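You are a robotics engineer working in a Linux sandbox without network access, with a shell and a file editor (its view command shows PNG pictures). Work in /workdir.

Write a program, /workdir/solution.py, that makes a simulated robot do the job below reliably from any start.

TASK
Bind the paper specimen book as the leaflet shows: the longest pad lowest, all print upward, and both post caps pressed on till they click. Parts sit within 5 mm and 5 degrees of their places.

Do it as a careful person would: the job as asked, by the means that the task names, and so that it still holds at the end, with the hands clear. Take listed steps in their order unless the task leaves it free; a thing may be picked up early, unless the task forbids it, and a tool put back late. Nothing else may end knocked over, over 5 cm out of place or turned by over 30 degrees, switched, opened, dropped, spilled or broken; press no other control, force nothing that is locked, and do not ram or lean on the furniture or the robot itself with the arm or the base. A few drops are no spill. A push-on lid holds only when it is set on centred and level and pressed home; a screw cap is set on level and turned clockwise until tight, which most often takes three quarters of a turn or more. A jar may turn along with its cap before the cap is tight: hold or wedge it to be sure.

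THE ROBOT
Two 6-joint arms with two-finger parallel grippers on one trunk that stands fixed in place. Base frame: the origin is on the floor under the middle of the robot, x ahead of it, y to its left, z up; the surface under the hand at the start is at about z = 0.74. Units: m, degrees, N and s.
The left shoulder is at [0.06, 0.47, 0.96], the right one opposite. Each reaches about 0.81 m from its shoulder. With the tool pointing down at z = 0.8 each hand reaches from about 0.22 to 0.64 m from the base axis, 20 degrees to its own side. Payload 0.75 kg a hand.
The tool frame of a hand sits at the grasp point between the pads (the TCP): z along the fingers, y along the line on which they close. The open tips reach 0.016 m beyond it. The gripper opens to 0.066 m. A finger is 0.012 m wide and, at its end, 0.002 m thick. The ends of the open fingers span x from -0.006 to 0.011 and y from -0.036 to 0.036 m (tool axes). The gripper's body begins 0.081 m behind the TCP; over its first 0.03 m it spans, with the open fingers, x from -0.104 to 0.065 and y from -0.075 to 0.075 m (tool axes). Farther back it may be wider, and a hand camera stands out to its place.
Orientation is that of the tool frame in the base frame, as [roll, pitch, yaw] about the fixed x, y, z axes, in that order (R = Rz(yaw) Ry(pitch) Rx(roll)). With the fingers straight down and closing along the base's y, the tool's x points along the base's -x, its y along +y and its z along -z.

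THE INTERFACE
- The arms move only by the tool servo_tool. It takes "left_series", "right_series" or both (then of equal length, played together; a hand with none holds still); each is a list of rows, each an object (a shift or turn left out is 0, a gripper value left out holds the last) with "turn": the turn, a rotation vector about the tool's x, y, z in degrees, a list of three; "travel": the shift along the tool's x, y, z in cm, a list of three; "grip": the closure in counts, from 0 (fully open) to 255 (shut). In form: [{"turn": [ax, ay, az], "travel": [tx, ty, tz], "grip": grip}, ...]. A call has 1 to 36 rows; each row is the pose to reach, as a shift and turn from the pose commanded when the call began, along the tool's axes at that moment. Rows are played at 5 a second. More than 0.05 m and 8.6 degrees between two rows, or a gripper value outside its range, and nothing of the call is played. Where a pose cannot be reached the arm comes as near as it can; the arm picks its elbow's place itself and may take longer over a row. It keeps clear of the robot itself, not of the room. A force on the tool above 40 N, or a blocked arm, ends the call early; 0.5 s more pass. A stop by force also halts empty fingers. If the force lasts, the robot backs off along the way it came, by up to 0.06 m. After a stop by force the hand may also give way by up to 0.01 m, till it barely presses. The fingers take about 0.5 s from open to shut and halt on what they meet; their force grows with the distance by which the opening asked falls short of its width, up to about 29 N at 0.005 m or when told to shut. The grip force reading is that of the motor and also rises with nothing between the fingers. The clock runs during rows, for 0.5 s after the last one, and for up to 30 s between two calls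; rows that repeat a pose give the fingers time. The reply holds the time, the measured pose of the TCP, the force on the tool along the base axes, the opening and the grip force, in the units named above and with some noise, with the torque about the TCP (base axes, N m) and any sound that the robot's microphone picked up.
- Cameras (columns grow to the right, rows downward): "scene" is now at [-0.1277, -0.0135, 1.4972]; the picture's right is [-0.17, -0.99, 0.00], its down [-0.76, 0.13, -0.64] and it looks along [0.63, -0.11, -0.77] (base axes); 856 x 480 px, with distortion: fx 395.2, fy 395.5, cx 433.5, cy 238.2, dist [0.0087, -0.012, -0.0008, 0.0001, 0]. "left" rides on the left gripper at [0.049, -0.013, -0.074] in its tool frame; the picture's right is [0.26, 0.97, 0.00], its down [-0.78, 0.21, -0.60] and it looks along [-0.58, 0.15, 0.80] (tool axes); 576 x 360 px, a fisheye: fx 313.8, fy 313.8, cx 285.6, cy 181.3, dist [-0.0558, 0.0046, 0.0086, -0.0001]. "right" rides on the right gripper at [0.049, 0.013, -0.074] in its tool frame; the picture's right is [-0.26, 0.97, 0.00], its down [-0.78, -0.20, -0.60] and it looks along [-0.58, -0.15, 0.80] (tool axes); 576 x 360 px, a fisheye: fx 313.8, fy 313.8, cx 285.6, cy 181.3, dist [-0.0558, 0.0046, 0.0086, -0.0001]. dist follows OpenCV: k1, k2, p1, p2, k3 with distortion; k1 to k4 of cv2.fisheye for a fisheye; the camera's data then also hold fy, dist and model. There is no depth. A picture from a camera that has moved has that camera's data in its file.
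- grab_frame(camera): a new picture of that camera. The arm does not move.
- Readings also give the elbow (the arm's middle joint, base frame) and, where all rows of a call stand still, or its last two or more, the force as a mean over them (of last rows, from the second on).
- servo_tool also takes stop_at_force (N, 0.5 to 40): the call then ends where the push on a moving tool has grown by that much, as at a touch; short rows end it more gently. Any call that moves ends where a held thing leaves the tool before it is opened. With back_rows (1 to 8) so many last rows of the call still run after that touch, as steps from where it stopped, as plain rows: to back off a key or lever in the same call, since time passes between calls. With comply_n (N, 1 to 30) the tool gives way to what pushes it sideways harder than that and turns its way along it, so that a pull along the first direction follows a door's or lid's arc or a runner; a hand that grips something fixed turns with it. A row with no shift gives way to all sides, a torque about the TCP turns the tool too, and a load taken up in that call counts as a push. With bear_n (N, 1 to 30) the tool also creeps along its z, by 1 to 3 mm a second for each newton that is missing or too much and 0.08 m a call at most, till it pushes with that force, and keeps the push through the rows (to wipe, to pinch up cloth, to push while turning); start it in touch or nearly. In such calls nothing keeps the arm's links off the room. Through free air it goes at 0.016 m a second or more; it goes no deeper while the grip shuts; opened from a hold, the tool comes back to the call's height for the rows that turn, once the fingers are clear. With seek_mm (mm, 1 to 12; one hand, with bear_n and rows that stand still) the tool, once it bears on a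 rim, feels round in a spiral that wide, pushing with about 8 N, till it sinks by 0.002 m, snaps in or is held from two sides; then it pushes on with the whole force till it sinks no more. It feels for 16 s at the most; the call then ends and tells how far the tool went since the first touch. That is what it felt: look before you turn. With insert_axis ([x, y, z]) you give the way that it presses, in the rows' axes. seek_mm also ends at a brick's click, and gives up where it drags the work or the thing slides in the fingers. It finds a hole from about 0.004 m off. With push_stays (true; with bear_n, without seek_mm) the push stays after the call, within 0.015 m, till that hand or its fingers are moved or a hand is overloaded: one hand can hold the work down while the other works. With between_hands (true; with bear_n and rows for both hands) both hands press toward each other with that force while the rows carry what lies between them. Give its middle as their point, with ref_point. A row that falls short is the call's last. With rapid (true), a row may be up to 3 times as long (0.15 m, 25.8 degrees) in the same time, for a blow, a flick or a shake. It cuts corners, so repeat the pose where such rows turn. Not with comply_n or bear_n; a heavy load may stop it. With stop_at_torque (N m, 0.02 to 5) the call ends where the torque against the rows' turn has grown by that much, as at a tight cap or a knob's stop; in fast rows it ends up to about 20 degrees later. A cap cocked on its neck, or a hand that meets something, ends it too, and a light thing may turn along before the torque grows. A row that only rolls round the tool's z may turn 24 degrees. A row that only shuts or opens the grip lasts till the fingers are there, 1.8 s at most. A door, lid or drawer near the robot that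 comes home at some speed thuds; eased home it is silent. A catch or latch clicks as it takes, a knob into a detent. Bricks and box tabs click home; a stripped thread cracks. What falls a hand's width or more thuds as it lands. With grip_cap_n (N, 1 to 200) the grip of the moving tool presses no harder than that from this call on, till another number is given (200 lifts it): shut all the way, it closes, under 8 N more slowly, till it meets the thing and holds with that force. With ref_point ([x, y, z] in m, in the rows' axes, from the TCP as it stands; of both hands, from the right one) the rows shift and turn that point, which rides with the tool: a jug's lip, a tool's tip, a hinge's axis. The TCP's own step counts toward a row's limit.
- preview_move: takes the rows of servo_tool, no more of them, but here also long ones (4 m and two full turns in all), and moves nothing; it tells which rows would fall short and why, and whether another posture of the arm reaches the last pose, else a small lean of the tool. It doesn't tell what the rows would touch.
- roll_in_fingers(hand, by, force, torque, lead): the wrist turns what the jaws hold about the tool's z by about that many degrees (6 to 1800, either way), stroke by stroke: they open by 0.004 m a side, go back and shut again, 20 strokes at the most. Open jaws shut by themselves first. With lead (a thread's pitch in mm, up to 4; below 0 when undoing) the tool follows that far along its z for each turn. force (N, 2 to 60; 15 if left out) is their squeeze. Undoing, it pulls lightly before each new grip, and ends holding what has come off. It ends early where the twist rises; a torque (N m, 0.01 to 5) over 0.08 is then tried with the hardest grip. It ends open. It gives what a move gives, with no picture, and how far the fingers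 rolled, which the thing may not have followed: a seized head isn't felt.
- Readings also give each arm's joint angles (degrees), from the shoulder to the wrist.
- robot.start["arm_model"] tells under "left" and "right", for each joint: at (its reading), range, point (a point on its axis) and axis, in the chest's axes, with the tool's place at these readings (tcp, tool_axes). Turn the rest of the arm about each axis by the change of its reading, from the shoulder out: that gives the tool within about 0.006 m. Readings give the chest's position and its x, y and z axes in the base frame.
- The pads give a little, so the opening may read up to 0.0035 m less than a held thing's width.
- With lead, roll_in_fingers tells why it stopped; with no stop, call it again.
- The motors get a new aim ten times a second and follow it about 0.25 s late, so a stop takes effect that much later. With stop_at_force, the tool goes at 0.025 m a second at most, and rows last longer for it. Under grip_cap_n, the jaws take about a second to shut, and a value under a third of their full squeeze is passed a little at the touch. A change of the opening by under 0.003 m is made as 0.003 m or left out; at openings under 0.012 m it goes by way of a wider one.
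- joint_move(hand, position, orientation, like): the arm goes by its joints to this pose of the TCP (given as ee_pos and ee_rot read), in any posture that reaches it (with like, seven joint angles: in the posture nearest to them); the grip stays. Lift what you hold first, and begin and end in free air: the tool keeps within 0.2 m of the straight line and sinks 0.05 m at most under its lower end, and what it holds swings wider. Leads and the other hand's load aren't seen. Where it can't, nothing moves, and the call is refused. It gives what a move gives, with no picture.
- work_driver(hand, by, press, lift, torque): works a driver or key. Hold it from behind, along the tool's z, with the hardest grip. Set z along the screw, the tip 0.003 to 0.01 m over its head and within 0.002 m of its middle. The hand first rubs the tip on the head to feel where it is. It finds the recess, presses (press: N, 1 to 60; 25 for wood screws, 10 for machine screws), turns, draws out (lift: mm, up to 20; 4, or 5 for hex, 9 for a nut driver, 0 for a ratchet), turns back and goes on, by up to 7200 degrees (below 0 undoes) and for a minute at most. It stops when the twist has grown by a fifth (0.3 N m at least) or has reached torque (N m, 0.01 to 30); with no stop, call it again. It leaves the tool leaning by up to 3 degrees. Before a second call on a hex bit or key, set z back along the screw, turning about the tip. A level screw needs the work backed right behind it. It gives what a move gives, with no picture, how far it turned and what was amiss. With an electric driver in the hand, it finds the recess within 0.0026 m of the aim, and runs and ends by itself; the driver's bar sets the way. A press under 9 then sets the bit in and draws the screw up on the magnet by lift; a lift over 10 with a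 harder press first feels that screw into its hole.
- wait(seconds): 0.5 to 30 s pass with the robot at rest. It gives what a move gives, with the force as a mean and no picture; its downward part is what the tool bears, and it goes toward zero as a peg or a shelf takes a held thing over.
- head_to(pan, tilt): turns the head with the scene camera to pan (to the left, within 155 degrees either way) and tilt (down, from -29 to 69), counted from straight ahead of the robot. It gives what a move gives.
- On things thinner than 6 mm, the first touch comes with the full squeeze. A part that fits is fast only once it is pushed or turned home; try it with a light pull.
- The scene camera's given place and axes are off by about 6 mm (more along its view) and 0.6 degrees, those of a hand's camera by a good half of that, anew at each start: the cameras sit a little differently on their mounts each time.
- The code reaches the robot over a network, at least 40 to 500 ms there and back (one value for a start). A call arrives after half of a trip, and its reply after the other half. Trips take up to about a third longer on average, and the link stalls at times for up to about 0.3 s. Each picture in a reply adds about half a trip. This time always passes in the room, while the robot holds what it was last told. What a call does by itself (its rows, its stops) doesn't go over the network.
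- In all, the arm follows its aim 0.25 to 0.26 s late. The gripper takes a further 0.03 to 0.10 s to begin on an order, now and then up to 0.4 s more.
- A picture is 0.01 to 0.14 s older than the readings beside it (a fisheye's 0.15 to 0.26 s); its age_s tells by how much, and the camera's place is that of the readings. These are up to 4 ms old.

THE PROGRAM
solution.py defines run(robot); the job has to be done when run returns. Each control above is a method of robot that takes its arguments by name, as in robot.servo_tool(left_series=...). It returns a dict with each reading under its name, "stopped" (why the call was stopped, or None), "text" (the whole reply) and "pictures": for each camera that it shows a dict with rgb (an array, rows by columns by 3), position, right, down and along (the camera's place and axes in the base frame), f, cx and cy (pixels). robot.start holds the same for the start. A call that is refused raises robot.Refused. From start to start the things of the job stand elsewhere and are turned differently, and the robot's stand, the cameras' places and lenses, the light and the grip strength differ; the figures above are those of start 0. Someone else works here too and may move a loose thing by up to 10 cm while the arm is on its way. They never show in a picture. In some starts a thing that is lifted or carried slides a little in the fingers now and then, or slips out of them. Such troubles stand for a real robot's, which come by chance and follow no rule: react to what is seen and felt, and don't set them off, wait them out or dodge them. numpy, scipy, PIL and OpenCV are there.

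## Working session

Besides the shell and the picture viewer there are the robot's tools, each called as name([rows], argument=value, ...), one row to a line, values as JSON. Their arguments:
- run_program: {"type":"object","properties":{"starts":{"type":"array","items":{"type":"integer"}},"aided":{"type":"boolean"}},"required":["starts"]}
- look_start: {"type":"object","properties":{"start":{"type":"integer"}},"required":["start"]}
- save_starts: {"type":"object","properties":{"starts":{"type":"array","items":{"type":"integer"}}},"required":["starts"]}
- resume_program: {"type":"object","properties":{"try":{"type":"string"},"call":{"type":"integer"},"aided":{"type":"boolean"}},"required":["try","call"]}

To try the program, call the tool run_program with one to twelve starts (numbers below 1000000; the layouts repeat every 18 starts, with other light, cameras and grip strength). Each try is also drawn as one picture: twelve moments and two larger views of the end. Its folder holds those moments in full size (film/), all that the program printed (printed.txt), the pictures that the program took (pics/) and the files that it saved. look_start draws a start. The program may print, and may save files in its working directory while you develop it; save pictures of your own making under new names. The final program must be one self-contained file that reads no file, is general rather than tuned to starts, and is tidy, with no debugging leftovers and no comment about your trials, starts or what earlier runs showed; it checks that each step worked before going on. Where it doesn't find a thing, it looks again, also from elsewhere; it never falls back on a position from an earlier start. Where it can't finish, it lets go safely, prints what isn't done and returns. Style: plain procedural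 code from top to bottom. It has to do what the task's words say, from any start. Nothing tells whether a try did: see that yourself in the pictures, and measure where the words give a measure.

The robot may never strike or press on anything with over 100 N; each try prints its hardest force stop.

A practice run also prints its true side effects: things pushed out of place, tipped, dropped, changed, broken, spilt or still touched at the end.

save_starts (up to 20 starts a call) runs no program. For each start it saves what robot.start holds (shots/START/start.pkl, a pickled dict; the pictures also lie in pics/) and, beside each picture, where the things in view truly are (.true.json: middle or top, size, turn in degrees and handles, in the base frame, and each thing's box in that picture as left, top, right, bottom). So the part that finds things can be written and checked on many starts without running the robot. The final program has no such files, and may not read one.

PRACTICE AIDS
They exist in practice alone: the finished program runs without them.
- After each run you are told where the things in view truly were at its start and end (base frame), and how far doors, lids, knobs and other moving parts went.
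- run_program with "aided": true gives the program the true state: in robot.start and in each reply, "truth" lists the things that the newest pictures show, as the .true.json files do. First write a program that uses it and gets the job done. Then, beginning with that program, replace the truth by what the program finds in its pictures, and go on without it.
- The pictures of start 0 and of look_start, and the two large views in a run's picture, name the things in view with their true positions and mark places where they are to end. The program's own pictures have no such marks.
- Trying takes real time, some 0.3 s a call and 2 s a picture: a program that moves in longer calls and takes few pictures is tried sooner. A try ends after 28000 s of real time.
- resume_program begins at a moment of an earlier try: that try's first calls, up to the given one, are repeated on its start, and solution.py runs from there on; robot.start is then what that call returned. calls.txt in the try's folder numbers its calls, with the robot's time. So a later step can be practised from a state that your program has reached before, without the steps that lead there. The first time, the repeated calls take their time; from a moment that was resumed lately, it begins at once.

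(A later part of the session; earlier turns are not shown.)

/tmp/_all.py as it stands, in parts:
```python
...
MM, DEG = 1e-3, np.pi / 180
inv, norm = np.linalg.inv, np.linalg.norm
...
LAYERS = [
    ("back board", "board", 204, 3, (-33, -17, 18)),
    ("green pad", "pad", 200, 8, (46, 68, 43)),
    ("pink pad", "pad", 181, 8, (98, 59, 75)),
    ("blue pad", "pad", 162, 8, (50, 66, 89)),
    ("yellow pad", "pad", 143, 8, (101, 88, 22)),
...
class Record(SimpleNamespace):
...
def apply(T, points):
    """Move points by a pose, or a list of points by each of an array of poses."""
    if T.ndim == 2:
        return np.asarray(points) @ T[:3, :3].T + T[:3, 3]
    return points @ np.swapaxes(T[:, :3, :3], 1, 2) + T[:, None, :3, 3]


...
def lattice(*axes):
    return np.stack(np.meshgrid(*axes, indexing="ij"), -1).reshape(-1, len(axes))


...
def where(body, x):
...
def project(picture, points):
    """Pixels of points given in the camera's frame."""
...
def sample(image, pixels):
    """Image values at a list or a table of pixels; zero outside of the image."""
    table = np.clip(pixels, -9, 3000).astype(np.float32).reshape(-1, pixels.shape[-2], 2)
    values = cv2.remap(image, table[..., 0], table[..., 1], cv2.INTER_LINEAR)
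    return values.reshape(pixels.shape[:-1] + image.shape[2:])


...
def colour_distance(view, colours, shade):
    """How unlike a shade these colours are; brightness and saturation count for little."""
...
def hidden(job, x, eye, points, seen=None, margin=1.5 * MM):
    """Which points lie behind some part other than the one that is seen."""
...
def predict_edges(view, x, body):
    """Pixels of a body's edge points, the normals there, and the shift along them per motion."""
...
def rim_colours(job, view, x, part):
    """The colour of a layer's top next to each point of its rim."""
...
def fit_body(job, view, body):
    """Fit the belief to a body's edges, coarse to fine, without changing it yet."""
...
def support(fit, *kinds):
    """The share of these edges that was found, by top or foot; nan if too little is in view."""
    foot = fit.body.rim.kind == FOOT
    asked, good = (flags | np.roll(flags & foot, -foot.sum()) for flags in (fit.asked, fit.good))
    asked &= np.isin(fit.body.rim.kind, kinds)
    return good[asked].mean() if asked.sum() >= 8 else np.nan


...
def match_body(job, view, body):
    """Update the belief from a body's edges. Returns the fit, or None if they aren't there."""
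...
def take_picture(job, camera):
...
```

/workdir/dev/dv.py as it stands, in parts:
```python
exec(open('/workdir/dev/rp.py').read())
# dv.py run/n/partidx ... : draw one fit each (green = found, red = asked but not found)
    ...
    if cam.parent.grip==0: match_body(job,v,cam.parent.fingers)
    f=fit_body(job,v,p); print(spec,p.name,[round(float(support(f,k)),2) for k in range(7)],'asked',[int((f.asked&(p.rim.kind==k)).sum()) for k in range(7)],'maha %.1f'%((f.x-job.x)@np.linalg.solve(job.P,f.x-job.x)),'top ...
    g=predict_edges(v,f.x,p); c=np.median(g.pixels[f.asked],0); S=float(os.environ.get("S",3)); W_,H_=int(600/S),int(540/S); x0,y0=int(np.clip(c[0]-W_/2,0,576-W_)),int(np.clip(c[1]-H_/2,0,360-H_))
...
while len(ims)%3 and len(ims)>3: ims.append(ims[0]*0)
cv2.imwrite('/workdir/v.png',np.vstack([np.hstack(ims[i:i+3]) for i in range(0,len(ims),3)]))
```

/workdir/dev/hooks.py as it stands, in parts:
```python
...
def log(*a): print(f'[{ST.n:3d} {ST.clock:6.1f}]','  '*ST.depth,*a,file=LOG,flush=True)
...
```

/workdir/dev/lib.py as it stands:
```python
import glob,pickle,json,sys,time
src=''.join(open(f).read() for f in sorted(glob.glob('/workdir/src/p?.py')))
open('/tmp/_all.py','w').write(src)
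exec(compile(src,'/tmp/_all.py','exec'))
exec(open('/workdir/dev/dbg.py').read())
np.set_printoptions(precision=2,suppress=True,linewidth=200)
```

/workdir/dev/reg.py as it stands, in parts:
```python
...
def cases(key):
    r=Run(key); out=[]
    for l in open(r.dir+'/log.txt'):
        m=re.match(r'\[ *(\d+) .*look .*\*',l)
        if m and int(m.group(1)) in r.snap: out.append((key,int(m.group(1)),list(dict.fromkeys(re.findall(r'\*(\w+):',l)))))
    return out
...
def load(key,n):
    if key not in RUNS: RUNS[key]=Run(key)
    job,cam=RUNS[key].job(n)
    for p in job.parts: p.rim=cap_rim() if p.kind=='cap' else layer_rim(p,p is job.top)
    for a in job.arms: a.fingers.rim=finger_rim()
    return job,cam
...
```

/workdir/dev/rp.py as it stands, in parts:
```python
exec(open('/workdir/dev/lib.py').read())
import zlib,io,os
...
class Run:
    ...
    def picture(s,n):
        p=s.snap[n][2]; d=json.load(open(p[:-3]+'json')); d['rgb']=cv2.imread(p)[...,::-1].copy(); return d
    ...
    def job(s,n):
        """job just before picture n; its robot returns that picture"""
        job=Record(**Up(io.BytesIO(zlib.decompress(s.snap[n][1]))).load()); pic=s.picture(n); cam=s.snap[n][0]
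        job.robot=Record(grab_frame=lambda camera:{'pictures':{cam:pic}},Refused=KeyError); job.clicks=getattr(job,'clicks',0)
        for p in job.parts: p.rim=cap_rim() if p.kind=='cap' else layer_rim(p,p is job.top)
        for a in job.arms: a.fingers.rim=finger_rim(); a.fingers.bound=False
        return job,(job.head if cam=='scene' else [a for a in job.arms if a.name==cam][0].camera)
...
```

run_program(starts=[54,19,21,24,27,31,23,26,35,29,20,22], aided=true)

```text
start 54: the program ran to its end; ended at 1758 s after 788 calls; force stops 0; side effects: none; picture: runs/018_start54/film.png
truly, at the start (base frame, m): back board middle [0.436, -0.169, 0.775], turned 92.0 degrees; green paper pad middle [0.309, -0.407, 0.744], turned -83.0 degrees; pink paper pad middle [0.423, 0.098, 0.744], turned -119.0 degrees; blue paper pad middle [0.553, -0.182, 0.744], turned -85.0 degrees; yellow paper pad middle [0.541, 0.052, 0.744], turned 86.0 degrees; orange paper pad middle [0.305, 0.114, 0.744], turned -86.0 degrees; white paper pad middle [0.434, -0.365, 0.744], turned -91.0 degrees; front cover middle [0.315, -0.061, 0.753], turned -72.0 degrees; spine bar middle [0.354, -0.234, 0.744], turned -137.0 degrees; post cap middle [0.423, -0.446, 0.746], turned -64.0 degrees; post cap middle [0.567, -0.332, 0.746], turned -6.0 degrees
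truly, at the end (base frame, m): back board middle [0.444, -0.165, 0.775], turned 96.0 degrees; green paper pad middle [0.444, -0.167, 0.748], turned 96.0 degrees; pink paper pad middle [0.445, -0.177, 0.756], turned 96.0 degrees; blue paper pad middle [0.446, -0.186, 0.764], turned 96.0 degrees; yellow paper pad middle [0.446, -0.196, 0.772], turned 96.0 degrees; orange paper pad middle [0.448, -0.205, 0.78], turned 96.0 degrees; white paper pad middle [0.449, -0.215, 0.788], turned 96.0 degrees; front cover middle [0.449, -0.224, 0.793], turned 96.0 degrees; spine bar middle [0.453, -0.255, 0.799], turned -84.0 degrees; post cap middle [0.47, -0.253, 0.81], turned 16.0 degrees; post cap middle [0.436, -0.257, 0.81], turned 176.0 degrees; yellow tier card middle [0.378, 0.855, 0.781], turned -90.0 degrees; orange tier card middle [0.426, 0.855, 0.793], turned -90.0 degrees; red tier card middle [0.474, 0.855, 0.804], turned -90.0 degrees
Setback: the pink pad is not where it was
Setback: the yellow pad is not where it was
Setback: the white pad is not where it was
Setback: the white pad is not where it was
Setback: the white pad is not where it was
Setback: the white pad is not where it was
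Setback: the white pad is not where it was
Setback: the white pad is not where it was
Setback: the white pad is not where it was
Setback: the white pad is not where it was
Setback: the white pad is not where it was
Setback: the white pad is not where it was
The book is bound.

start 19: the program ran to its end; ended at 1044 s after 486 calls; force stops 0; side effects: none; picture: runs/018_start19/film.png
truly, at the start (base frame, m): back board middle [0.494, 0.115, 0.775], turned -89.0 degrees; green paper pad middle [0.367, -0.142, 0.744], turned -86.0 degrees; pink paper pad middle [0.497, 0.349, 0.744], turned -95.0 degrees; blue paper pad middle [0.663, -0.235, 0.744], turned -59.0 degrees; yellow paper pad middle [0.59, 0.201, 0.744], turned -86.0 degrees; orange paper pad middle [0.382, 0.386, 0.744], turned 44.0 degrees; white paper pad middle [0.504, -0.254, 0.744], turned -140.0 degrees; front cover middle [0.385, 0.094, 0.753], turned -116.0 degrees; spine bar middle [0.584, 0.053, 0.744], turned 158.0 degrees; post cap middle [0.446, -0.016, 0.746], turned 13.0 degrees; post cap middle [0.668, 0.243, 0.746], turned 136.0 degrees
truly, at the end (base frame, m): back board middle [0.497, 0.113, 0.775], turned -90.0 degrees; green paper pad middle [0.498, 0.114, 0.748], turned -89.0 degrees; pink paper pad middle [0.498, 0.124, 0.756], turned -89.0 degrees; blue paper pad middle [0.497, 0.134, 0.764], turned -90.0 degrees; yellow paper pad middle [0.497, 0.144, 0.772], turned -90.0 degrees; orange paper pad middle [0.497, 0.153, 0.78], turned -90.0 degrees; white paper pad middle [0.497, 0.162, 0.788], turned -90.0 degrees; front cover middle [0.498, 0.172, 0.793], turned -88.0 degrees; spine bar middle [0.497, 0.203, 0.799], turned -89.0 degrees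; post cap middle [0.48, 0.203, 0.81], turned 131.0 degrees; post cap middle [0.514, 0.203, 0.81], turned 140.0 degrees
Setback: the right arm was stopped: stopped in row 5 (right hand): the held thing left the tool; the commanded pose is now the measured one
Setback: the left arm was stopped: stopped in row 7 (left hand): the held thing left the tool; the commanded pose is now the measured one
The book is bound.

start 21: the program ran to its end; ended at 740 s after 349 calls; force stops 0; side effects: none; picture: runs/018_start21/film.png
truly, at the start (base frame, m): back board middle [0.484, 0.207, 0.775], turned -90.0 degrees; green paper pad middle [0.348, -0.09, 0.744], turned -112.0 degrees; pink paper pad middle [0.429, 0.471, 0.744], turned -89.0 degrees; blue paper pad middle [0.469, 0.002, 0.744], turned 100.0 degrees; yellow paper pad middle [0.554, 0.487, 0.744], turned -85.0 degrees; orange paper pad middle [0.325, 0.508, 0.744], turned -55.0 degrees; white paper pad middle [0.334, 0.109, 0.744], turned 93.0 degrees; front cover middle [0.32, 0.28, 0.753], turned -77.0 degrees; spine bar middle [0.529, -0.166, 0.744], turned -157.0 degrees; post cap middle [0.556, 0.232, 0.746], turned 90.0 degrees; post cap middle [0.389, 0.193, 0.746], turned -7.0 degrees
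truly, at the end (base frame, m): back board middle [0.486, 0.206, 0.775], turned -90.0 degrees; green paper pad middle [0.486, 0.207, 0.748], turned -90.0 degrees; pink paper pad middle [0.486, 0.217, 0.756], turned -90.0 degrees; blue paper pad middle [0.486, 0.226, 0.764], turned -90.0 degrees; yellow paper pad middle [0.485, 0.236, 0.772], turned -90.0 degrees; orange paper pad middle [0.485, 0.246, 0.78], turned -90.0 degrees; white paper pad middle [0.485, 0.255, 0.788], turned -90.0 degrees; front cover middle [0.485, 0.265, 0.793], turned -90.0 degrees; spine bar middle [0.485, 0.296, 0.799], turned 90.0 degrees; post cap middle [0.503, 0.296, 0.81], turned 164.0 degrees; post cap middle [0.469, 0.296, 0.81], turned -56.0 degrees; cover rest middle [0.32, 0.28, 0.746], turned -77.0 degrees
The book is bound.

start 24: the program ran to its end; ended at 784 s after 363 calls; force stops 0; side effects: none; picture: runs/018_start24/film.png
truly, at the start (base frame, m): back board middle [0.401, 0.119, 0.775], turned -78.0 degrees; green paper pad middle [0.294, -0.052, 0.744], turned -87.0 degrees; pink paper pad middle [0.387, 0.387, 0.744], turned -88.0 degrees; blue paper pad middle [0.47, -0.139, 0.744], turned -87.0 degrees; yellow paper pad middle [0.477, 0.323, 0.744], turned -90.0 degrees; orange paper pad middle [0.27, 0.51, 0.744], turned -79.0 degrees; white paper pad middle [0.39, -0.075, 0.744], turned -87.0 degrees; front cover middle [0.279, 0.205, 0.753], turned -86.0 degrees; spine bar middle [0.301, 0.364, 0.744], turned 133.0 degrees; post cap middle [0.297, -0.229, 0.746], turned 82.0 degrees; post cap middle [0.488, 0.121, 0.746], turned -108.0 degrees
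truly, at the end (base frame, m): back board middle [0.402, 0.115, 0.775], turned -78.0 degrees; green paper pad middle [0.402, 0.117, 0.748], turned -78.0 degrees; pink paper pad middle [0.401, 0.127, 0.756], turned -78.0 degrees; blue paper pad middle [0.398, 0.136, 0.764], turned -78.0 degrees; yellow paper pad middle [0.397, 0.145, 0.772], turned -78.0 degrees; orange paper pad middle [0.394, 0.155, 0.78], turned -78.0 degrees; white paper pad middle [0.392, 0.164, 0.788], turned -78.0 degrees; front cover middle [0.39, 0.173, 0.793], turned -78.0 degrees; spine bar middle [0.383, 0.204, 0.799], turned 102.0 degrees; post cap middle [0.367, 0.2, 0.81], turned -63.0 degrees; post cap middle [0.4, 0.207, 0.81], turned -7.0 degrees
Setback: the green pad is not where it was
The book is bound.

start 27: the program ran to its end; ended at 991 s after 392 calls; force stops 0; side effects: none; picture: runs/018_start27/film.png
truly, at the start (base frame, m): back board middle [0.5, 0.173, 0.775], turned -140.0 degrees; green paper pad middle [0.386, -0.031, 0.744], turned 7.0 degrees; pink paper pad middle [0.418, 0.437, 0.744], turned 91.0 degrees; blue paper pad middle [0.561, -0.172, 0.744], turned 14.0 degrees; yellow paper pad middle [0.538, 0.441, 0.744], turned -48.0 degrees; orange paper pad middle [0.312, 0.411, 0.744], turned -81.0 degrees; white paper pad middle [0.332, 0.068, 0.744], turned -2.0 degrees; front cover middle [0.33, 0.21, 0.753], turned -123.0 degrees; spine bar middle [0.334, -0.129, 0.744], turned 173.0 degrees; post cap middle [0.421, -0.196, 0.746], turned 160.0 degrees; post cap middle [0.53, 0.035, 0.746], turned -173.0 degrees; specimen book leaflet middle [0.721, 0.127, 0.873], turned -89.0 degrees
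truly, at the end (base frame, m): back board middle [0.501, 0.17, 0.775], turned -142.0 degrees; green paper pad middle [0.503, 0.171, 0.748], turned -142.0 degrees; pink paper pad middle [0.51, 0.177, 0.756], turned -142.0 degrees; blue paper pad middle [0.517, 0.183, 0.764], turned -142.0 degrees; yellow paper pad middle [0.525, 0.189, 0.772], turned -142.0 degrees; orange paper pad middle [0.532, 0.195, 0.78], turned -142.0 degrees; white paper pad middle [0.54, 0.2, 0.788], turned -142.0 degrees; front cover middle [0.547, 0.206, 0.793], turned -142.0 degrees; spine bar middle [0.572, 0.226, 0.799], turned -142.0 degrees; post cap middle [0.561, 0.239, 0.81], turned -138.0 degrees; post cap middle [0.582, 0.212, 0.81], turned 2.0 degrees
The book is bound.

start 31: the program ran to its end; ended at 923 s after 468 calls; force stops 0; side effects: none; picture: runs/018_start31/film.png
truly, at the start (base frame, m): back board middle [0.492, 0.145, 0.775], turned -87.0 degrees; green paper pad middle [0.349, -0.209, 0.744], turned -91.0 degrees; pink paper pad middle [0.432, 0.37, 0.744], turned -93.0 degrees; blue paper pad middle [0.657, -0.201, 0.744], turned 171.0 degrees; yellow paper pad middle [0.546, 0.374, 0.744], turned 58.0 degrees; orange paper pad middle [0.314, 0.374, 0.744], turned -79.0 degrees; white paper pad middle [0.465, -0.063, 0.744], turned -105.0 degrees; front cover middle [0.337, 0.143, 0.753], turned -90.0 degrees; spine bar middle [0.592, 0.058, 0.744], turned -55.0 degrees; post cap middle [0.545, -0.058, 0.746], turned -13.0 degrees; post cap middle [0.311, 0.22, 0.746], turned -123.0 degrees
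truly, at the end (base frame, m): back board middle [0.496, 0.145, 0.775], turned -88.0 degrees; green paper pad middle [0.496, 0.146, 0.748], turned -88.0 degrees; pink paper pad middle [0.496, 0.156, 0.756], turned -88.0 degrees; blue paper pad middle [0.495, 0.166, 0.764], turned -88.0 degrees; yellow paper pad middle [0.495, 0.175, 0.772], turned -87.0 degrees; orange paper pad middle [0.494, 0.184, 0.78], turned -88.0 degrees; white paper pad middle [0.493, 0.194, 0.788], turned -88.0 degrees; front cover middle [0.493, 0.203, 0.793], turned -88.0 degrees; spine bar middle [0.492, 0.234, 0.799], turned 92.0 degrees; post cap middle [0.509, 0.235, 0.81], turned -124.0 degrees; post cap middle [0.475, 0.234, 0.81], turned -159.0 degrees
Setback: the left arm was stopped: stopped in row 4 (left hand): the held thing left the tool; the commanded pose is now the measured one
Setback: the left arm was stopped: stopped in row 8 (left hand): the held thing left the tool; the commanded pose is now the measured one
The book is bound.

start 23: the program ran to its end; ended at 850 s after 413 calls; force stops 0; side effects: none; picture: runs/018_start23/film.png
truly, at the start (base frame, m): back board middle [0.535, -0.193, 0.775], turned 102.0 degrees; green paper pad middle [0.338, -0.432, 0.744], turned -116.0 degrees; pink paper pad middle [0.399, 0.039, 0.744], turned -93.0 degrees; blue paper pad middle [0.551, -0.537, 0.744], turned -71.0 degrees; yellow paper pad middle [0.524, 0.064, 0.744], turned 157.0 degrees; orange paper pad middle [0.272, 0.001, 0.744], turned -35.0 degrees; white paper pad middle [0.431, -0.181, 0.744], turned -92.0 degrees; front cover middle [0.256, -0.206, 0.753], turned -97.0 degrees; spine bar middle [0.341, -0.274, 0.744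], turned 104.0 degrees; post cap middle [0.318, -0.227, 0.746], turned -111.0 degrees; post cap middle [0.328, -0.164, 0.746], turned -18.0 degrees; specimen book leaflet middle [0.714, -0.157, 0.873], turned -90.0 degrees
truly, at the end (base frame, m): back board middle [0.539, -0.194, 0.775], turned 104.0 degrees; green paper pad middle [0.54, -0.195, 0.748], turned 104.0 degrees; pink paper pad middle [0.542, -0.205, 0.756], turned 104.0 degrees; blue paper pad middle [0.544, -0.214, 0.764], turned 104.0 degrees; yellow paper pad middle [0.547, -0.223, 0.772], turned 104.0 degrees; orange paper pad middle [0.549, -0.233, 0.78], turned 104.0 degrees; white paper pad middle [0.551, -0.242, 0.788], turned 104.0 degrees; front cover middle [0.553, -0.251, 0.793], turned 104.0 degrees; spine bar middle [0.56, -0.282, 0.799], turned 103.0 degrees; post cap middle [0.544, -0.285, 0.81], turned -42.0 degrees; post cap middle [0.577, -0.277, 0.81], turned 27.0 degrees; yellow tier card middle [0.328, 0.805, 0.781], turned -90.0 degrees; orange tier card middle [0.376, 0.805, 0.793], turned -90.0 degrees; red tier card middle [0.424, 0.805, 0.804], turned -90.0 degrees; header card middle [0.472, 0.805, 0.818], turned -90.0 degrees; grooved card holder middle [0.4, 0.805, 0.753], turned -90.0 degrees
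Setback: the right arm was stopped: stopped in row 4 (right hand): the held thing left the tool; the commanded pose is now the measured one
Setback: the spine bar is not where it was
The book is bound.

start 26: the program ran to its end; ended at 1062 s after 490 calls; force stops 0; side effects: none; picture: runs/018_start26/film.png
truly, at the start (base frame, m): back board middle [0.465, -0.196, 0.775], turned 94.0 degrees; green paper pad middle [0.279, -0.462, 0.744], turned 95.0 degrees; pink paper pad middle [0.325, 0.004, 0.744], turned -170.0 degrees; blue paper pad middle [0.537, -0.464, 0.744], turned 71.0 degrees; yellow paper pad middle [0.525, 0.118, 0.744], turned 165.0 degrees; orange paper pad middle [0.339, 0.162, 0.744], turned 77.0 degrees; white paper pad middle [0.415, -0.456, 0.744], turned -94.0 degrees; front cover middle [0.337, -0.243, 0.753], turned -93.0 degrees; spine bar middle [0.25, -0.211, 0.744], turned -77.0 degrees; post cap middle [0.293, -0.147, 0.746], turned 103.0 degrees; post cap middle [0.449, -0.333, 0.746], turned -159.0 degrees; specimen book leaflet middle [0.722, -0.249, 0.873], turned -93.0 degrees
truly, at the end (base frame, m): back board middle [0.471, -0.201, 0.775], turned 99.0 degrees; green paper pad middle [0.47, -0.203, 0.748], turned 99.0 degrees; pink paper pad middle [0.471, -0.213, 0.756], turned 100.0 degrees; blue paper pad middle [0.473, -0.222, 0.764], turned 100.0 degrees; yellow paper pad middle [0.475, -0.231, 0.772], turned 100.0 degrees; orange paper pad middle [0.476, -0.241, 0.78], turned 100.0 degrees; white paper pad middle [0.477, -0.25, 0.788], turned 100.0 degrees; front cover middle [0.479, -0.26, 0.793], turned 100.0 degrees; spine bar middle [0.484, -0.29, 0.799], turned -80.0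 degrees; post cap middle [0.501, -0.287, 0.81], turned 145.0 degrees; post cap middle [0.468, -0.293, 0.81], turned -120.0 degrees; orange tier card middle [0.376, 0.805, 0.793], turned -90.0 degrees; yellow tier card middle [0.328, 0.805, 0.781], turned -90.0 degrees; red tier card middle [0.424, 0.805, 0.804], turned -90.0 degrees; header card middle [0.472, 0.805, 0.818], turned -90.0 degrees; grooved card holder middle [0.4, 0.805, 0.753], turned -90.0 degrees
Setback: the white pad is not where it was
Setback: the white pad is not where it was
Setback: the white pad is not where it was
Setback: the white pad is not where it was
Setback: the white pad is not where it was
The book is bound.

start 35: the program ran to its end; ended at 1115 s after 474 calls; force stops 0; side effects: none; picture: runs/018_start35/film.png
truly, at the start (base frame, m): back board middle [0.599, 0.091, 0.775], turned 153.0 degrees; green paper pad middle [0.354, -0.176, 0.744], turned -91.0 degrees; pink paper pad middle [0.496, 0.299, 0.744], turned -100.0 degrees; blue paper pad middle [0.66, -0.308, 0.744], turned -173.0 degrees; yellow paper pad middle [0.616, 0.261, 0.744], turned -59.0 degrees; orange paper pad middle [0.371, 0.344, 0.744], turned -171.0 degrees; white paper pad middle [0.543, -0.158, 0.744], turned -63.0 degrees; front cover middle [0.406, 0.123, 0.753], turned -84.0 degrees; spine bar middle [0.423, -0.002, 0.744], turned -69.0 degrees; post cap middle [0.608, -0.05, 0.746], turned -32.0 degrees; post cap middle [0.444, -0.224, 0.746], turned -83.0 degrees
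truly, at the end (base frame, m): back board middle [0.53, 0.508, 0.775], turned 135.0 degrees; green paper pad middle [0.531, 0.505, 0.748], turned 136.0 degrees; pink paper pad middle [0.537, 0.499, 0.756], turned 136.0 degrees; blue paper pad middle [0.544, 0.492, 0.764], turned 136.0 degrees; yellow paper pad middle [0.551, 0.486, 0.772], turned 136.0 degrees; orange paper pad middle [0.558, 0.479, 0.78], turned 135.0 degrees; white paper pad middle [0.564, 0.472, 0.788], turned 136.0 degrees; front cover middle [0.571, 0.465, 0.793], turned 136.0 degrees; spine bar middle [0.593, 0.444, 0.799], turned -44.0 degrees; post cap middle [0.581, 0.432, 0.81], turned -3.0 degrees; post cap middle [0.606, 0.456, 0.81], turned 170.0 degrees
Setback: the left arm was stopped: stopped in row 6 (left hand): the held thing left the tool; the commanded pose is now the measured one
Setback: the orange pad is not where it was
The book is bound.

start 29: the program ran to its end; ended at 717 s after 363 calls; force stops 0; side effects: none; picture: runs/018_start29/film.png
truly, at the start (base frame, m): back board middle [0.481, 0.158, 0.775], turned -97.0 degrees; green paper pad middle [0.305, -0.169, 0.744], turned 95.0 degrees; pink paper pad middle [0.443, 0.387, 0.744], turned -103.0 degrees; blue paper pad middle [0.523, -0.081, 0.744], turned -91.0 degrees; yellow paper pad middle [0.591, 0.41, 0.744], turned -119.0 degrees; orange paper pad middle [0.342, 0.403, 0.744], turned -92.0 degrees; white paper pad middle [0.511, -0.243, 0.744], turned 76.0 degrees; front cover middle [0.387, 0.23, 0.753], turned -82.0 degrees; spine bar middle [0.342, 0.098, 0.744], turned 123.0 degrees; post cap middle [0.326, 0.241, 0.746], turned -2.0 degrees; post cap middle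 [0.409, 0.089, 0.746], turned 57.0 degrees; specimen book leaflet middle [0.731, 0.106, 0.873], turned -89.0 degrees
truly, at the end (base frame, m): back board middle [0.485, 0.16, 0.775], turned -97.0 degrees; green paper pad middle [0.486, 0.162, 0.748], turned -97.0 degrees; pink paper pad middle [0.486, 0.171, 0.756], turned -97.0 degrees; blue paper pad middle [0.488, 0.181, 0.764], turned -97.0 degrees; yellow paper pad middle [0.489, 0.19, 0.772], turned -97.0 degrees; orange paper pad middle [0.491, 0.199, 0.78], turned -96.0 degrees; white paper pad middle [0.492, 0.209, 0.788], turned -96.0 degrees; front cover middle [0.492, 0.218, 0.793], turned -97.0 degrees; spine bar middle [0.496, 0.249, 0.799], turned 83.0 degrees; post cap middle [0.48, 0.251, 0.81], turned -66.0 degrees; post cap middle [0.513, 0.247, 0.81], turned -96.0 degrees
Setback: the white pad is not where it was
The book is bound.

start 20: the program ran to its end; ended at 1317 s after 534 calls; force stops 0; side effects: none; picture: runs/018_start20/film.png
truly, at the start (base frame, m): back board middle [0.611, -0.099, 0.775], turned 121.0 degrees; green paper pad middle [0.434, -0.287, 0.744], turned 82.0 degrees; pink paper pad middle [0.542, 0.178, 0.744], turned -91.0 degrees; blue paper pad middle [0.662, -0.368, 0.744], turned 86.0 degrees; yellow paper pad middle [0.671, 0.187, 0.744], turned -144.0 degrees; orange paper pad middle [0.451, 0.201, 0.744], turned -84.0 degrees; white paper pad middle [0.544, -0.343, 0.744], turned -66.0 degrees; front cover middle [0.443, -0.063, 0.753], turned -94.0 degrees; spine bar middle [0.417, 0.052, 0.744], turned 119.0 degrees; post cap middle [0.483, -0.148, 0.746], turned -121.0 degrees; post cap middle [0.384, -0.148,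 0.746], turned -66.0 degrees
truly, at the end (base frame, m): back board middle [0.538, 0.41, 0.775], turned 96.0 degrees; green paper pad middle [0.537, 0.408, 0.748], turned 96.0 degrees; pink paper pad middle [0.538, 0.399, 0.756], turned 97.0 degrees; blue paper pad middle [0.538, 0.389, 0.764], turned 97.0 degrees; yellow paper pad middle [0.539, 0.38, 0.772], turned 97.0 degrees; orange paper pad middle [0.541, 0.37, 0.78], turned 97.0 degrees; white paper pad middle [0.542, 0.361, 0.788], turned 97.0 degrees; front cover middle [0.543, 0.352, 0.793], turned 97.0 degrees; spine bar middle [0.546, 0.321, 0.799], turned -83.0 degrees; post cap middle [0.53, 0.319, 0.81], turned -153.0 degrees; post cap middle [0.564, 0.322, 0.81], turned -63.0 degrees
The book is bound.

start 22: the program ran to its end; ended at 835 s after 412 calls; force stops 0; side effects: none; picture: runs/018_start22/film.png
truly, at the start (base frame, m): back board middle [0.47, -0.252, 0.775], turned 19.0 degrees; green paper pad middle [0.314, -0.567, 0.744], turned 13.0 degrees; pink paper pad middle [0.411, 0.032, 0.744], turned -98.0 degrees; blue paper pad middle [0.581, -0.489, 0.744], turned -176.0 degrees; yellow paper pad middle [0.539, 0.127, 0.744], turned -102.0 degrees; orange paper pad middle [0.288, 0.029, 0.744], turned 46.0 degrees; white paper pad middle [0.292, -0.43, 0.744], turned -45.0 degrees; front cover middle [0.306, -0.178, 0.753], turned -86.0 degrees; spine bar middle [0.42, -0.378, 0.744], turned 30.0 degrees; post cap middle [0.286, -0.261, 0.746], turned 77.0 degrees; post cap middle [0.465, -0.091, 0.746], turned -10.0 degrees; specimen book leaflet middle [0.73, -0.198, 0.873], turned -100.0 degrees
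truly, at the end (base frame, m): back board middle [0.47, -0.252, 0.775], turned 20.0 degrees; green paper pad middle [0.468, -0.254, 0.748], turned 19.0 degrees; pink paper pad middle [0.459, -0.256, 0.756], turned 20.0 degrees; blue paper pad middle [0.45, -0.26, 0.764], turned 20.0 degrees; yellow paper pad middle [0.442, -0.263, 0.772], turned 20.0 degrees; orange paper pad middle [0.432, -0.267, 0.78], turned 19.0 degrees; white paper pad middle [0.423, -0.27, 0.788], turned 19.0 degrees; front cover middle [0.415, -0.273, 0.793], turned 19.0 degrees; spine bar middle [0.385, -0.283, 0.799], turned 19.0 degrees; post cap middle [0.391, -0.299, 0.81], turned 65.0 degrees; post cap middle [0.379, -0.267, 0.81], turned 98.0 degrees; orange tier card middle [0.376, 0.805, 0.793], turned -90.0 degrees; yellow tier card middle [0.328, 0.805, 0.781], turned -90.0 degrees; red tier card middle [0.424, 0.805, 0.804], turned -90.0 degrees; header card middle [0.472, 0.805, 0.818], turned -90.0 degrees; grooved card holder middle [0.4, 0.805, 0.753], turned -90.0 degrees
Setback: the right arm was stopped: stopped in row 6 (right hand): the held thing left the tool; the commanded pose is now the measured one
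Setback: the yellow pad is not where it was
The book is bound.
```

```bash
cd /workdir; cat > dev/sb.sh <<'E'
#!/bin/bash
# sb.sh run : each setback with its context
for d in runs/$(printf %03d $1)_*; do
awk -v d=$(basename $d) '/ (take|put_down|thread|fit_cap|drag|press_home|calibrate|search) /{ctx=$0; sub(/^\[[^]]*\] +/,"",ctx)} / look /{lk=$0; sub(/^\[[^]]*\] +/,"",lk); gsub(/\*[a-z]+:-- /,"",lk)} /SETBACK/{s=$0; gsub(/ +/," ",s); sub(/the (left|right) arm was stopped: stopped in /,"",s); sub(/; the commanded.*/,"",s); sub(/ [0-9.]+\] SETBACK/,"]",s); print substr(d,10), s, "|", substr(ctx,1,50), "|", (s ~ /where it was|flat/ ? substr(lk,1,70) : "")}' $d/log.txt
done
E
chmod +x dev/sb.sh; dev/sb.sh 18;  for d in runs/018_*; do echo -n "$(basename $d): "; awk '/thread |fit_cap /{if(n)printf "%d ",n; n=0} /come_down/{n++} END{print n}' $d/log.txt; done
```

```text
19 [139] row 5 (right hand): the held thing left the tool | put_down right (0.353,0.000,0.7400,-88) | 
19 [199] row 7 (left hand): the held thing left the tool | thread left | 
22 [ 96] row 6 (right hand): the held thing left the tool | thread right | 
22 [173] the yellow pad is not where it was | take left yellow pad ('carry', 0.06, 180, 0) | look finge:9/./././.  err[46.2 50.8 -0. ] yaw-0 ttilt0
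23 [232] row 4 (right hand): the held thing left the tool | thread right | 
23 [297] the spine bar is not where it was | take right spine bar ('bind', 0, 180, 0) | look finge:9/./././.  err[93.1 31.3 -0.8] yaw-179 ttilt0
24 [ 25] the green pad is not where it was | take left green pad ('bind', 0.014, 0, 0) | look finge:9/./././.  err[  4.7 -63.3   0. ] yaw0 ttilt0
26 [225] the white pad is not where it was | thread right | look *front:9/5/9/9/.  err[-7.1 -2.4  0.3] yaw-1 ttilt0  err[-7.2 -2.3
26 [252] the white pad is not where it was | thread right | look *front:9/5/9/9/.  err[-6.6 -2.2  0.5] yaw-1 ttilt0  err[-6.7 -0.9
26 [279] the white pad is not where it was | thread right | look *front:9/4/9/9/.  err[-7.1 -2.8  0.4] yaw-0 ttilt0  err[-6.4 -0.8
26 [326] the white pad is not where it was | thread right | look *front:9/9/9/9/.  err[-6.6 -2.3  0.2] yaw-0 ttilt0  err[-6.5 -1.6
26 [353] the white pad is not where it was | thread right | look *front:9/7/9/9/.  err[-6.5 -2.2  0. ] yaw-0 ttilt0  err[-6.  -0.4
29 [198] the white pad is not where it was | take right white pad ('carry', 0.041, 0, 0) | look finge:9/./././.  err[-43.8 -48.3   0. ] yaw4 ttilt0
31 [ 70] row 4 (left hand): the held thing left the tool | thread left | 
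31 [257] row 8 (left hand): the held thing left the tool | thread left | 
35 [ 69] row 6 (left hand): the held thing left the tool | take left green pad ('bind', 0.014, 0, 0) | 
35 [207] the orange pad is not where it was | take left orange pad ('bind', 0.006, 0, 0) | look finge:8/./././.  err[-36.2  71.7   0. ] yaw-7 ttilt0
54 [ 78] the pink pad is not where it was | take right pink pad ('bind', 0.012, 0, 0) | look finge:9/./././.  err[ 0.3 58.8  0.1] yaw-1 ttilt0
54 [231] the yellow pad is not where it was | thread right | look *orang:7/9/9/8/.  err[ 2.  -1.1  0.3] yaw-1 ttilt0  err[ 5.3 -0.6
54 [349] the white pad is not where it was | thread right | look *front:9/9/9/8/.  err[ 1.6 -1.6  0.2] yaw-1 ttilt0  err[ 0.7 -1.2
54 [375] the white pad is not where it was | thread right | look *front:9/9/9/8/.  err[ 1.6 -1.8 -0.1] yaw-1 ttilt1  err[ 0.8  0.2
54 [420] the white pad is not where it was | thread right | look *front:9/9/9/9/.  err[ 0.9 -1.   0.1] yaw-1 ttilt0  err[ 0.9 -0.3
54 [448] the white pad is not where it was | thread right | look *front:9/9/9/9/.  err[ 1.4 -1.3 -0. ] yaw-1 ttilt4  err[ 2.4  1.2
54 [477] the white pad is not where it was | thread right | look *front:9/9/9/8/.  err[ 1.2 -1.2  0.3] yaw-1 ttilt0  err[ 2.7  1.2
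54 [523] the white pad is not where it was | thread right | look *front:9/9/9/9/.  err[ 0.7 -1.2  0.1] yaw-0 ttilt0  err[ 0.6 -0.4
54 [551] the white pad is not where it was | thread right | look *front:9/9/9/8/.  err[ 1.7 -1.5  0.1] yaw-1 ttilt0  err[ 2.1 -0.4
54 [579] the white pad is not where it was | thread right | look *front:9/9/9/8/.  err[ 1.6 -0.9 -0.2] yaw-0 ttilt0  err[ 2.  -0.5
54 [627] the white pad is not where it was | thread right | look *front:9/9/9/9/.  err[ 1.5 -1.3  0.1] yaw-0 ttilt0  err[ 1.5 -0.2
54 [655] the white pad is not where it was | thread right | look *front:9/9/9/7/.  err[ 1.4 -1.2  0.1] yaw-1 ttilt0  err[ 2.3 -0.2
018_start19: 1 1 1 1 1 1 1 1 1 1
018_start20: 1 1 1 1 1 1 1 1 1 1
018_start21: 1 1 1 1 1 1 1 1 2 2
018_start22: 1 1 1 1 1 1 1 1 1 1
018_start23: 1 1 1 1 1 1 1 1 1 1
018_start24: 1 1 1 1 1 1 1 1 1 1
018_start26: 1 1 1 1 1 1 1 1 1 1
018_start27: 1 1 1 1 1 1 1 1 1 2
018_start29: 1 1 1 1 1 1 1 1 1 1
018_start31: 1 1 1 1 1 1 1 1 2 2
018_start35: 1 1 1 1 1 1 1 1 1 2
018_start54: 1 1 1 1 1 3 1 1 2 1
```

```bash
cd /workdir; export OMP_NUM_THREADS=1 OPENBLAS_NUM_THREADS=1; cat > dev/dw.py <<'E'
exec(open('/workdir/dev/rp.py').read())
# dw.py run/n/idx ... : like dv, but matching the held part first; blue = prior
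ims=[]
for spec in sys.argv[1:]:
    key,n,i=spec.split('/'); job,cam=Run(key).job(int(n)); v=take_picture(job,cam); p=job.parts[int(i)]
    if cam.parent.grip==0: match_body(job,v,cam.parent.fingers)
    if cam.parent.held and cam.parent.held is not p: match_body(job,v,cam.parent.held)
    f=fit_body(job,v,p); print(spec,p.name,[round(float(support(f,k)),2) for k in range(7)],'asked',[int((f.asked&(p.rim.kind==k)).sum()) for k in range(7)],'maha %.1f'%((f.x-job.x)@np.linalg.solve(job.P,f.x-job.x)),'top',rim_colours(job,v,job.x,p)[[5,40]].round().tolist(),'table',v.table.round())
    g=predict_edges(v,f.x,p); c=np.median(g.pixels[f.asked],0); S=float(os.environ.get("S",3)); W_,H_=int(600/S),int(540/S); x0,y0=int(np.clip(c[0]-W_/2,0,576-W_)),int(np.clip(c[1]-H_/2,0,360-H_))
    im=cv2.resize(v.picture['rgb'][y0:y0+H_,x0:x0+W_,::-1],None,fx=S,fy=S,interpolation=cv2.INTER_CUBIC)
    for u,ok in zip(g.pixels[f.asked],f.good[f.asked]): cv2.circle(im,tuple(np.round((u-(x0,y0)+.5)*S-.5).astype(int).tolist()),1,(0,255,0) if ok else (255,0,255),-1)
    cv2.putText(im,spec,(4,14),0,.5,(0,255,255),1); ims.append(im)
while len(ims)%3 and len(ims)>3: ims.append(ims[0]*0)
cv2.imwrite('/workdir/v.png',np.vstack([np.hstack(ims[i:i+3]) for i in range(0,len(ims),3)]))
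E
S=2.5 python dev/dw.py 18:26/225/6 18:26/326/6 18:54/349/6 18:54/420/6 18:54/231/4 18:54/551/6
```

```text
18:26/225/6 white pad [0.06, 0.0, nan, nan, 1.0, nan, 0.8] asked [32, 21, 0, 0, 16, 0, 20] maha 0.1 top [[255.0, 253.0, 252.0], [255.0, 253.0, 252.0]] table [161. 164. 160.]
18:26/326/6 white pad [0.0, 0.0, nan, nan, 1.0, nan, 0.75] asked [32, 21, 0, 0, 16, 0, 20] maha 0.4 top [[249.0, 244.0, 243.0], [249.0, 244.0, 243.0]] table [153. 155. 151.]
18:54/349/6 white pad [0.0, 0.0, nan, nan, 1.0, nan, 0.9] asked [34, 21, 0, 0, 16, 0, 20] maha 0.5 top [[255.0, 255.0, 253.0], [255.0, 255.0, 253.0]] table [176. 174. 161.]
18:54/420/6 white pad [0.06, 0.0, nan, nan, 1.0, nan, 0.8] asked [34, 21, 0, 0, 16, 0, 20] maha 1.1 top [[255.0, 255.0, 255.0], [255.0, 255.0, 255.0]] table [186. 184. 170.]
18:54/231/4 yellow pad [0.0, 0.0, nan, nan, 0.0, nan, 0.87] asked [30, 21, 0, 0, 16, 0, 52] maha 1.8 top [[197.0, 182.0, 112.0], [197.0, 182.0, 112.0]] table [198. 195. 180.]
18:54/551/6 white pad [0.0, 0.0, nan, nan, 1.0, nan, 0.8] asked [34, 21, 0, 0, 16, 0, 20] maha 0.8 top [[255.0, 255.0, 255.0], [255.0, 255.0, 255.0]] table [180. 177. 164.]
```

View /workdir/v.png

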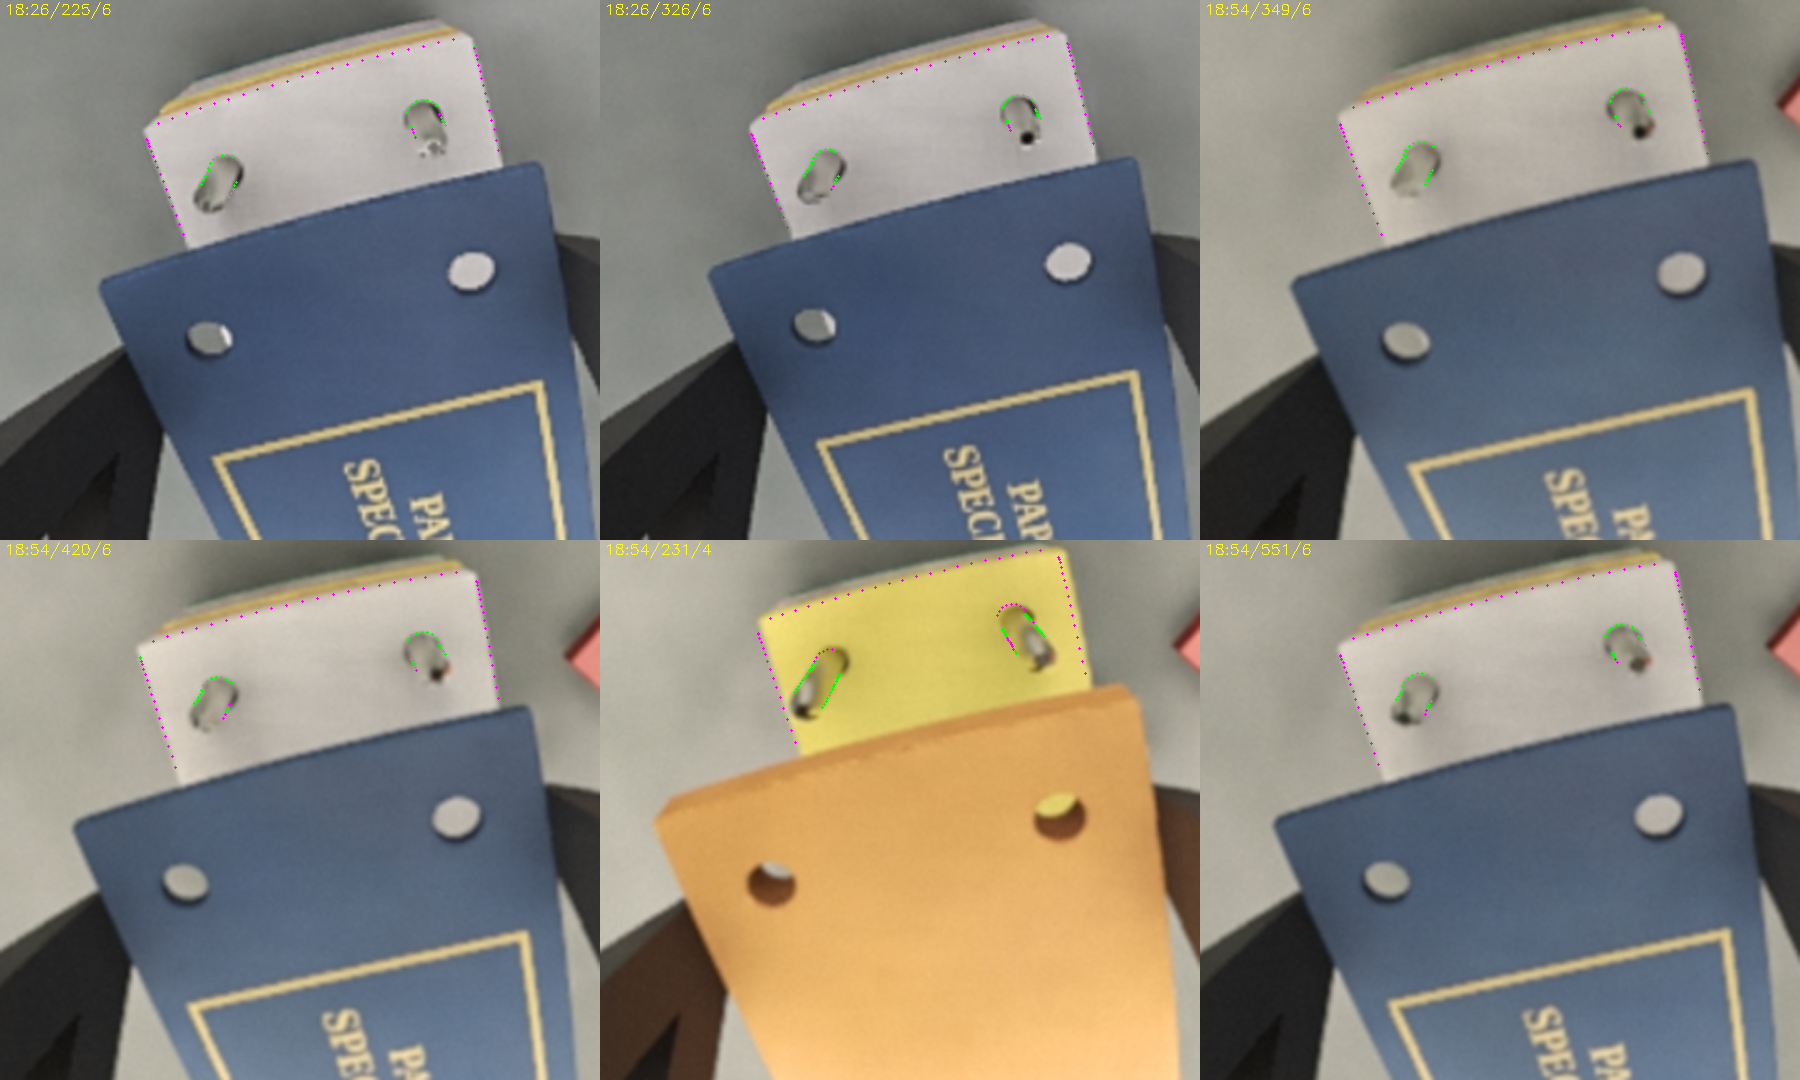

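```bash
cd /workdir; export OMP_NUM_THREADS=1 OPENBLAS_NUM_THREADS=1; R18="18:54 18:19 18:21 18:24 18:27 18:31 18:23 18:26 18:35 18:29 18:20 18:22"; echo $R18 > /tmp/R18; cat > dev/col.py <<'E'
exec(open('/workdir/dev/reg.py').read().split("def one")[0])
def one(c):
    key,n,names=c; job,cam=load(key,n); arm=cam.parent; out=[]
    W=[[p for p in job.parts if p.name.startswith(k)][0] for k in names]
    v=take_picture(job,cam)
    if arm.grip==0: match_body(job,v,arm.fingers)
    for p in W:
        f=match_body(job,v,p)
        if p.kind=='cap' or not (f or p.parent): continue
        spots=lattice(np.linspace(p.low[0]+3*MM,p.high[0]-(3+15*(p.kind=='pad'))*MM,30),np.linspace(-25*MM,25*MM,9),[p.high[2]])
        eye,points=where(cam,job.x),apply(where(p,job.x),spots); px=project(v.picture,apply(inv(eye),points))
        vis=(sample(v.clear,px)>.99)&~hidden(job,job.x,eye[:3,3],points,p)
        out.append((key,n,p.name,'held' if p is arm.held else 'bound' if p.parent else 'loose',sample(v.rgb,px)[vis],v.table,p.shade))
    return out
if __name__=='__main__':
    C=[c for k in sys.argv[1:] for c in cases(k)]
    with mp.Pool(2) as P: R=[o for r in P.map(one,C,4) for o in r]
    pickle.dump(R,open('/tmp/col.pkl','wb'))
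E
python dev/col.py $(cat /tmp/R17 /tmp/R18); cat > /tmp/c2.py <<'E'
exec(open('/workdir/dev/lib.py').read())
R=[r for r in pickle.load(open('/tmp/col.pkl','rb')) if len(r[4])>5]
for name in [l[0] for l in LAYERS]:
    s=''
    for st in ('loose','held','bound'):
        v=[]
        for r in R:
            if r[2]==name and r[3]==st:
                view=Record(table=r[5]); own=colour_distance(view,r[4],r[6]); v.append(((own<34)&(own<colour_distance(view,r[4],(0,0,0)))).mean())
        if v: s+=f' {st} {len(v)} '+str(np.percentile(v,[0,2,10,50]))
    print(name,s)
import matplotlib; matplotlib.use('Agg'); import matplotlib.pyplot as plt
fig,ax=plt.subplots(1,2,figsize=(16,8)); cols=dict(zip([l[0] for l in LAYERS],['navy','g','hotpink','deepskyblue','gold','darkorange','grey','k','r']))
for r in R[::2]:
    c=r[4][::max(1,len(r[4])//6)]; L=np.log(c+1)-np.log(r[5]+1)
    ax[0].plot(L[:,0]-L[:,1],L[:,2]-(L[:,0]+L[:,1])/2,'.',ms=2,color=cols[r[2]]); ax[1].plot(norm(L-L.mean(1,keepdims=True),axis=1),L.mean(1),'.',ms=2,color=cols[r[2]])
for a in ax: a.grid()
plt.tight_layout(); plt.savefig('/workdir/v.png',dpi=90)
E
python /tmp/c2.py
```

```text
back board  loose 37 [0.9  0.9  0.91 0.94]
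green pad  loose 86 [0.99 0.99 1.   1.  ] held 72 [0.85 0.87 0.99 1.  ] bound 48 [0.53 0.54 0.88 0.97]
pink pad  loose 64 [0.99 0.99 0.99 1.  ] held 72 [0.88 0.97 0.99 0.99] bound 48 [0.88 0.89 0.91 0.98]
blue pad  loose 98 [0.99 0.99 0.99 0.99] held 72 [0.88 0.99 0.99 0.99] bound 47 [0.88 0.89 0.91 0.98]
yellow pad  loose 96 [0.86 0.99 0.99 0.99] held 70 [0.99 0.99 0.99 0.99] bound 53 [0.02 0.28 0.93 0.96]
orange pad  loose 67 [0.92 0.98 0.99 0.99] held 82 [0.4  0.75 0.98 0.99] bound 64 [0.02 0.46 0.92 0.98]
white pad  loose 84 [0.81 0.91 0.99 0.99] held 106 [0.43 0.46 0.53 0.87] bound 64 [0.   0.   0.   0.76]
front cover  loose 92 [0.8  0.87 0.88 0.91] held 97 [0.86 0.87 0.89 0.91] bound 50 [0.83 0.85 0.88 0.91]
spine bar  loose 69 [0.94 0.95 0.95 0.96] held 67 [0.94 0.94 0.94 0.95] bound 74 [0.5  0.81 0.98 0.99]Traceback (most recent call last):
  File "/tmp/c2.py", line 12, in <module>
    import matplotlib; matplotlib.use('Agg'); import matplotlib.pyplot as plt
    ^^^^^^^^^^^^^^^^^
ModuleNotFoundError: No module named 'matplotlib'
```

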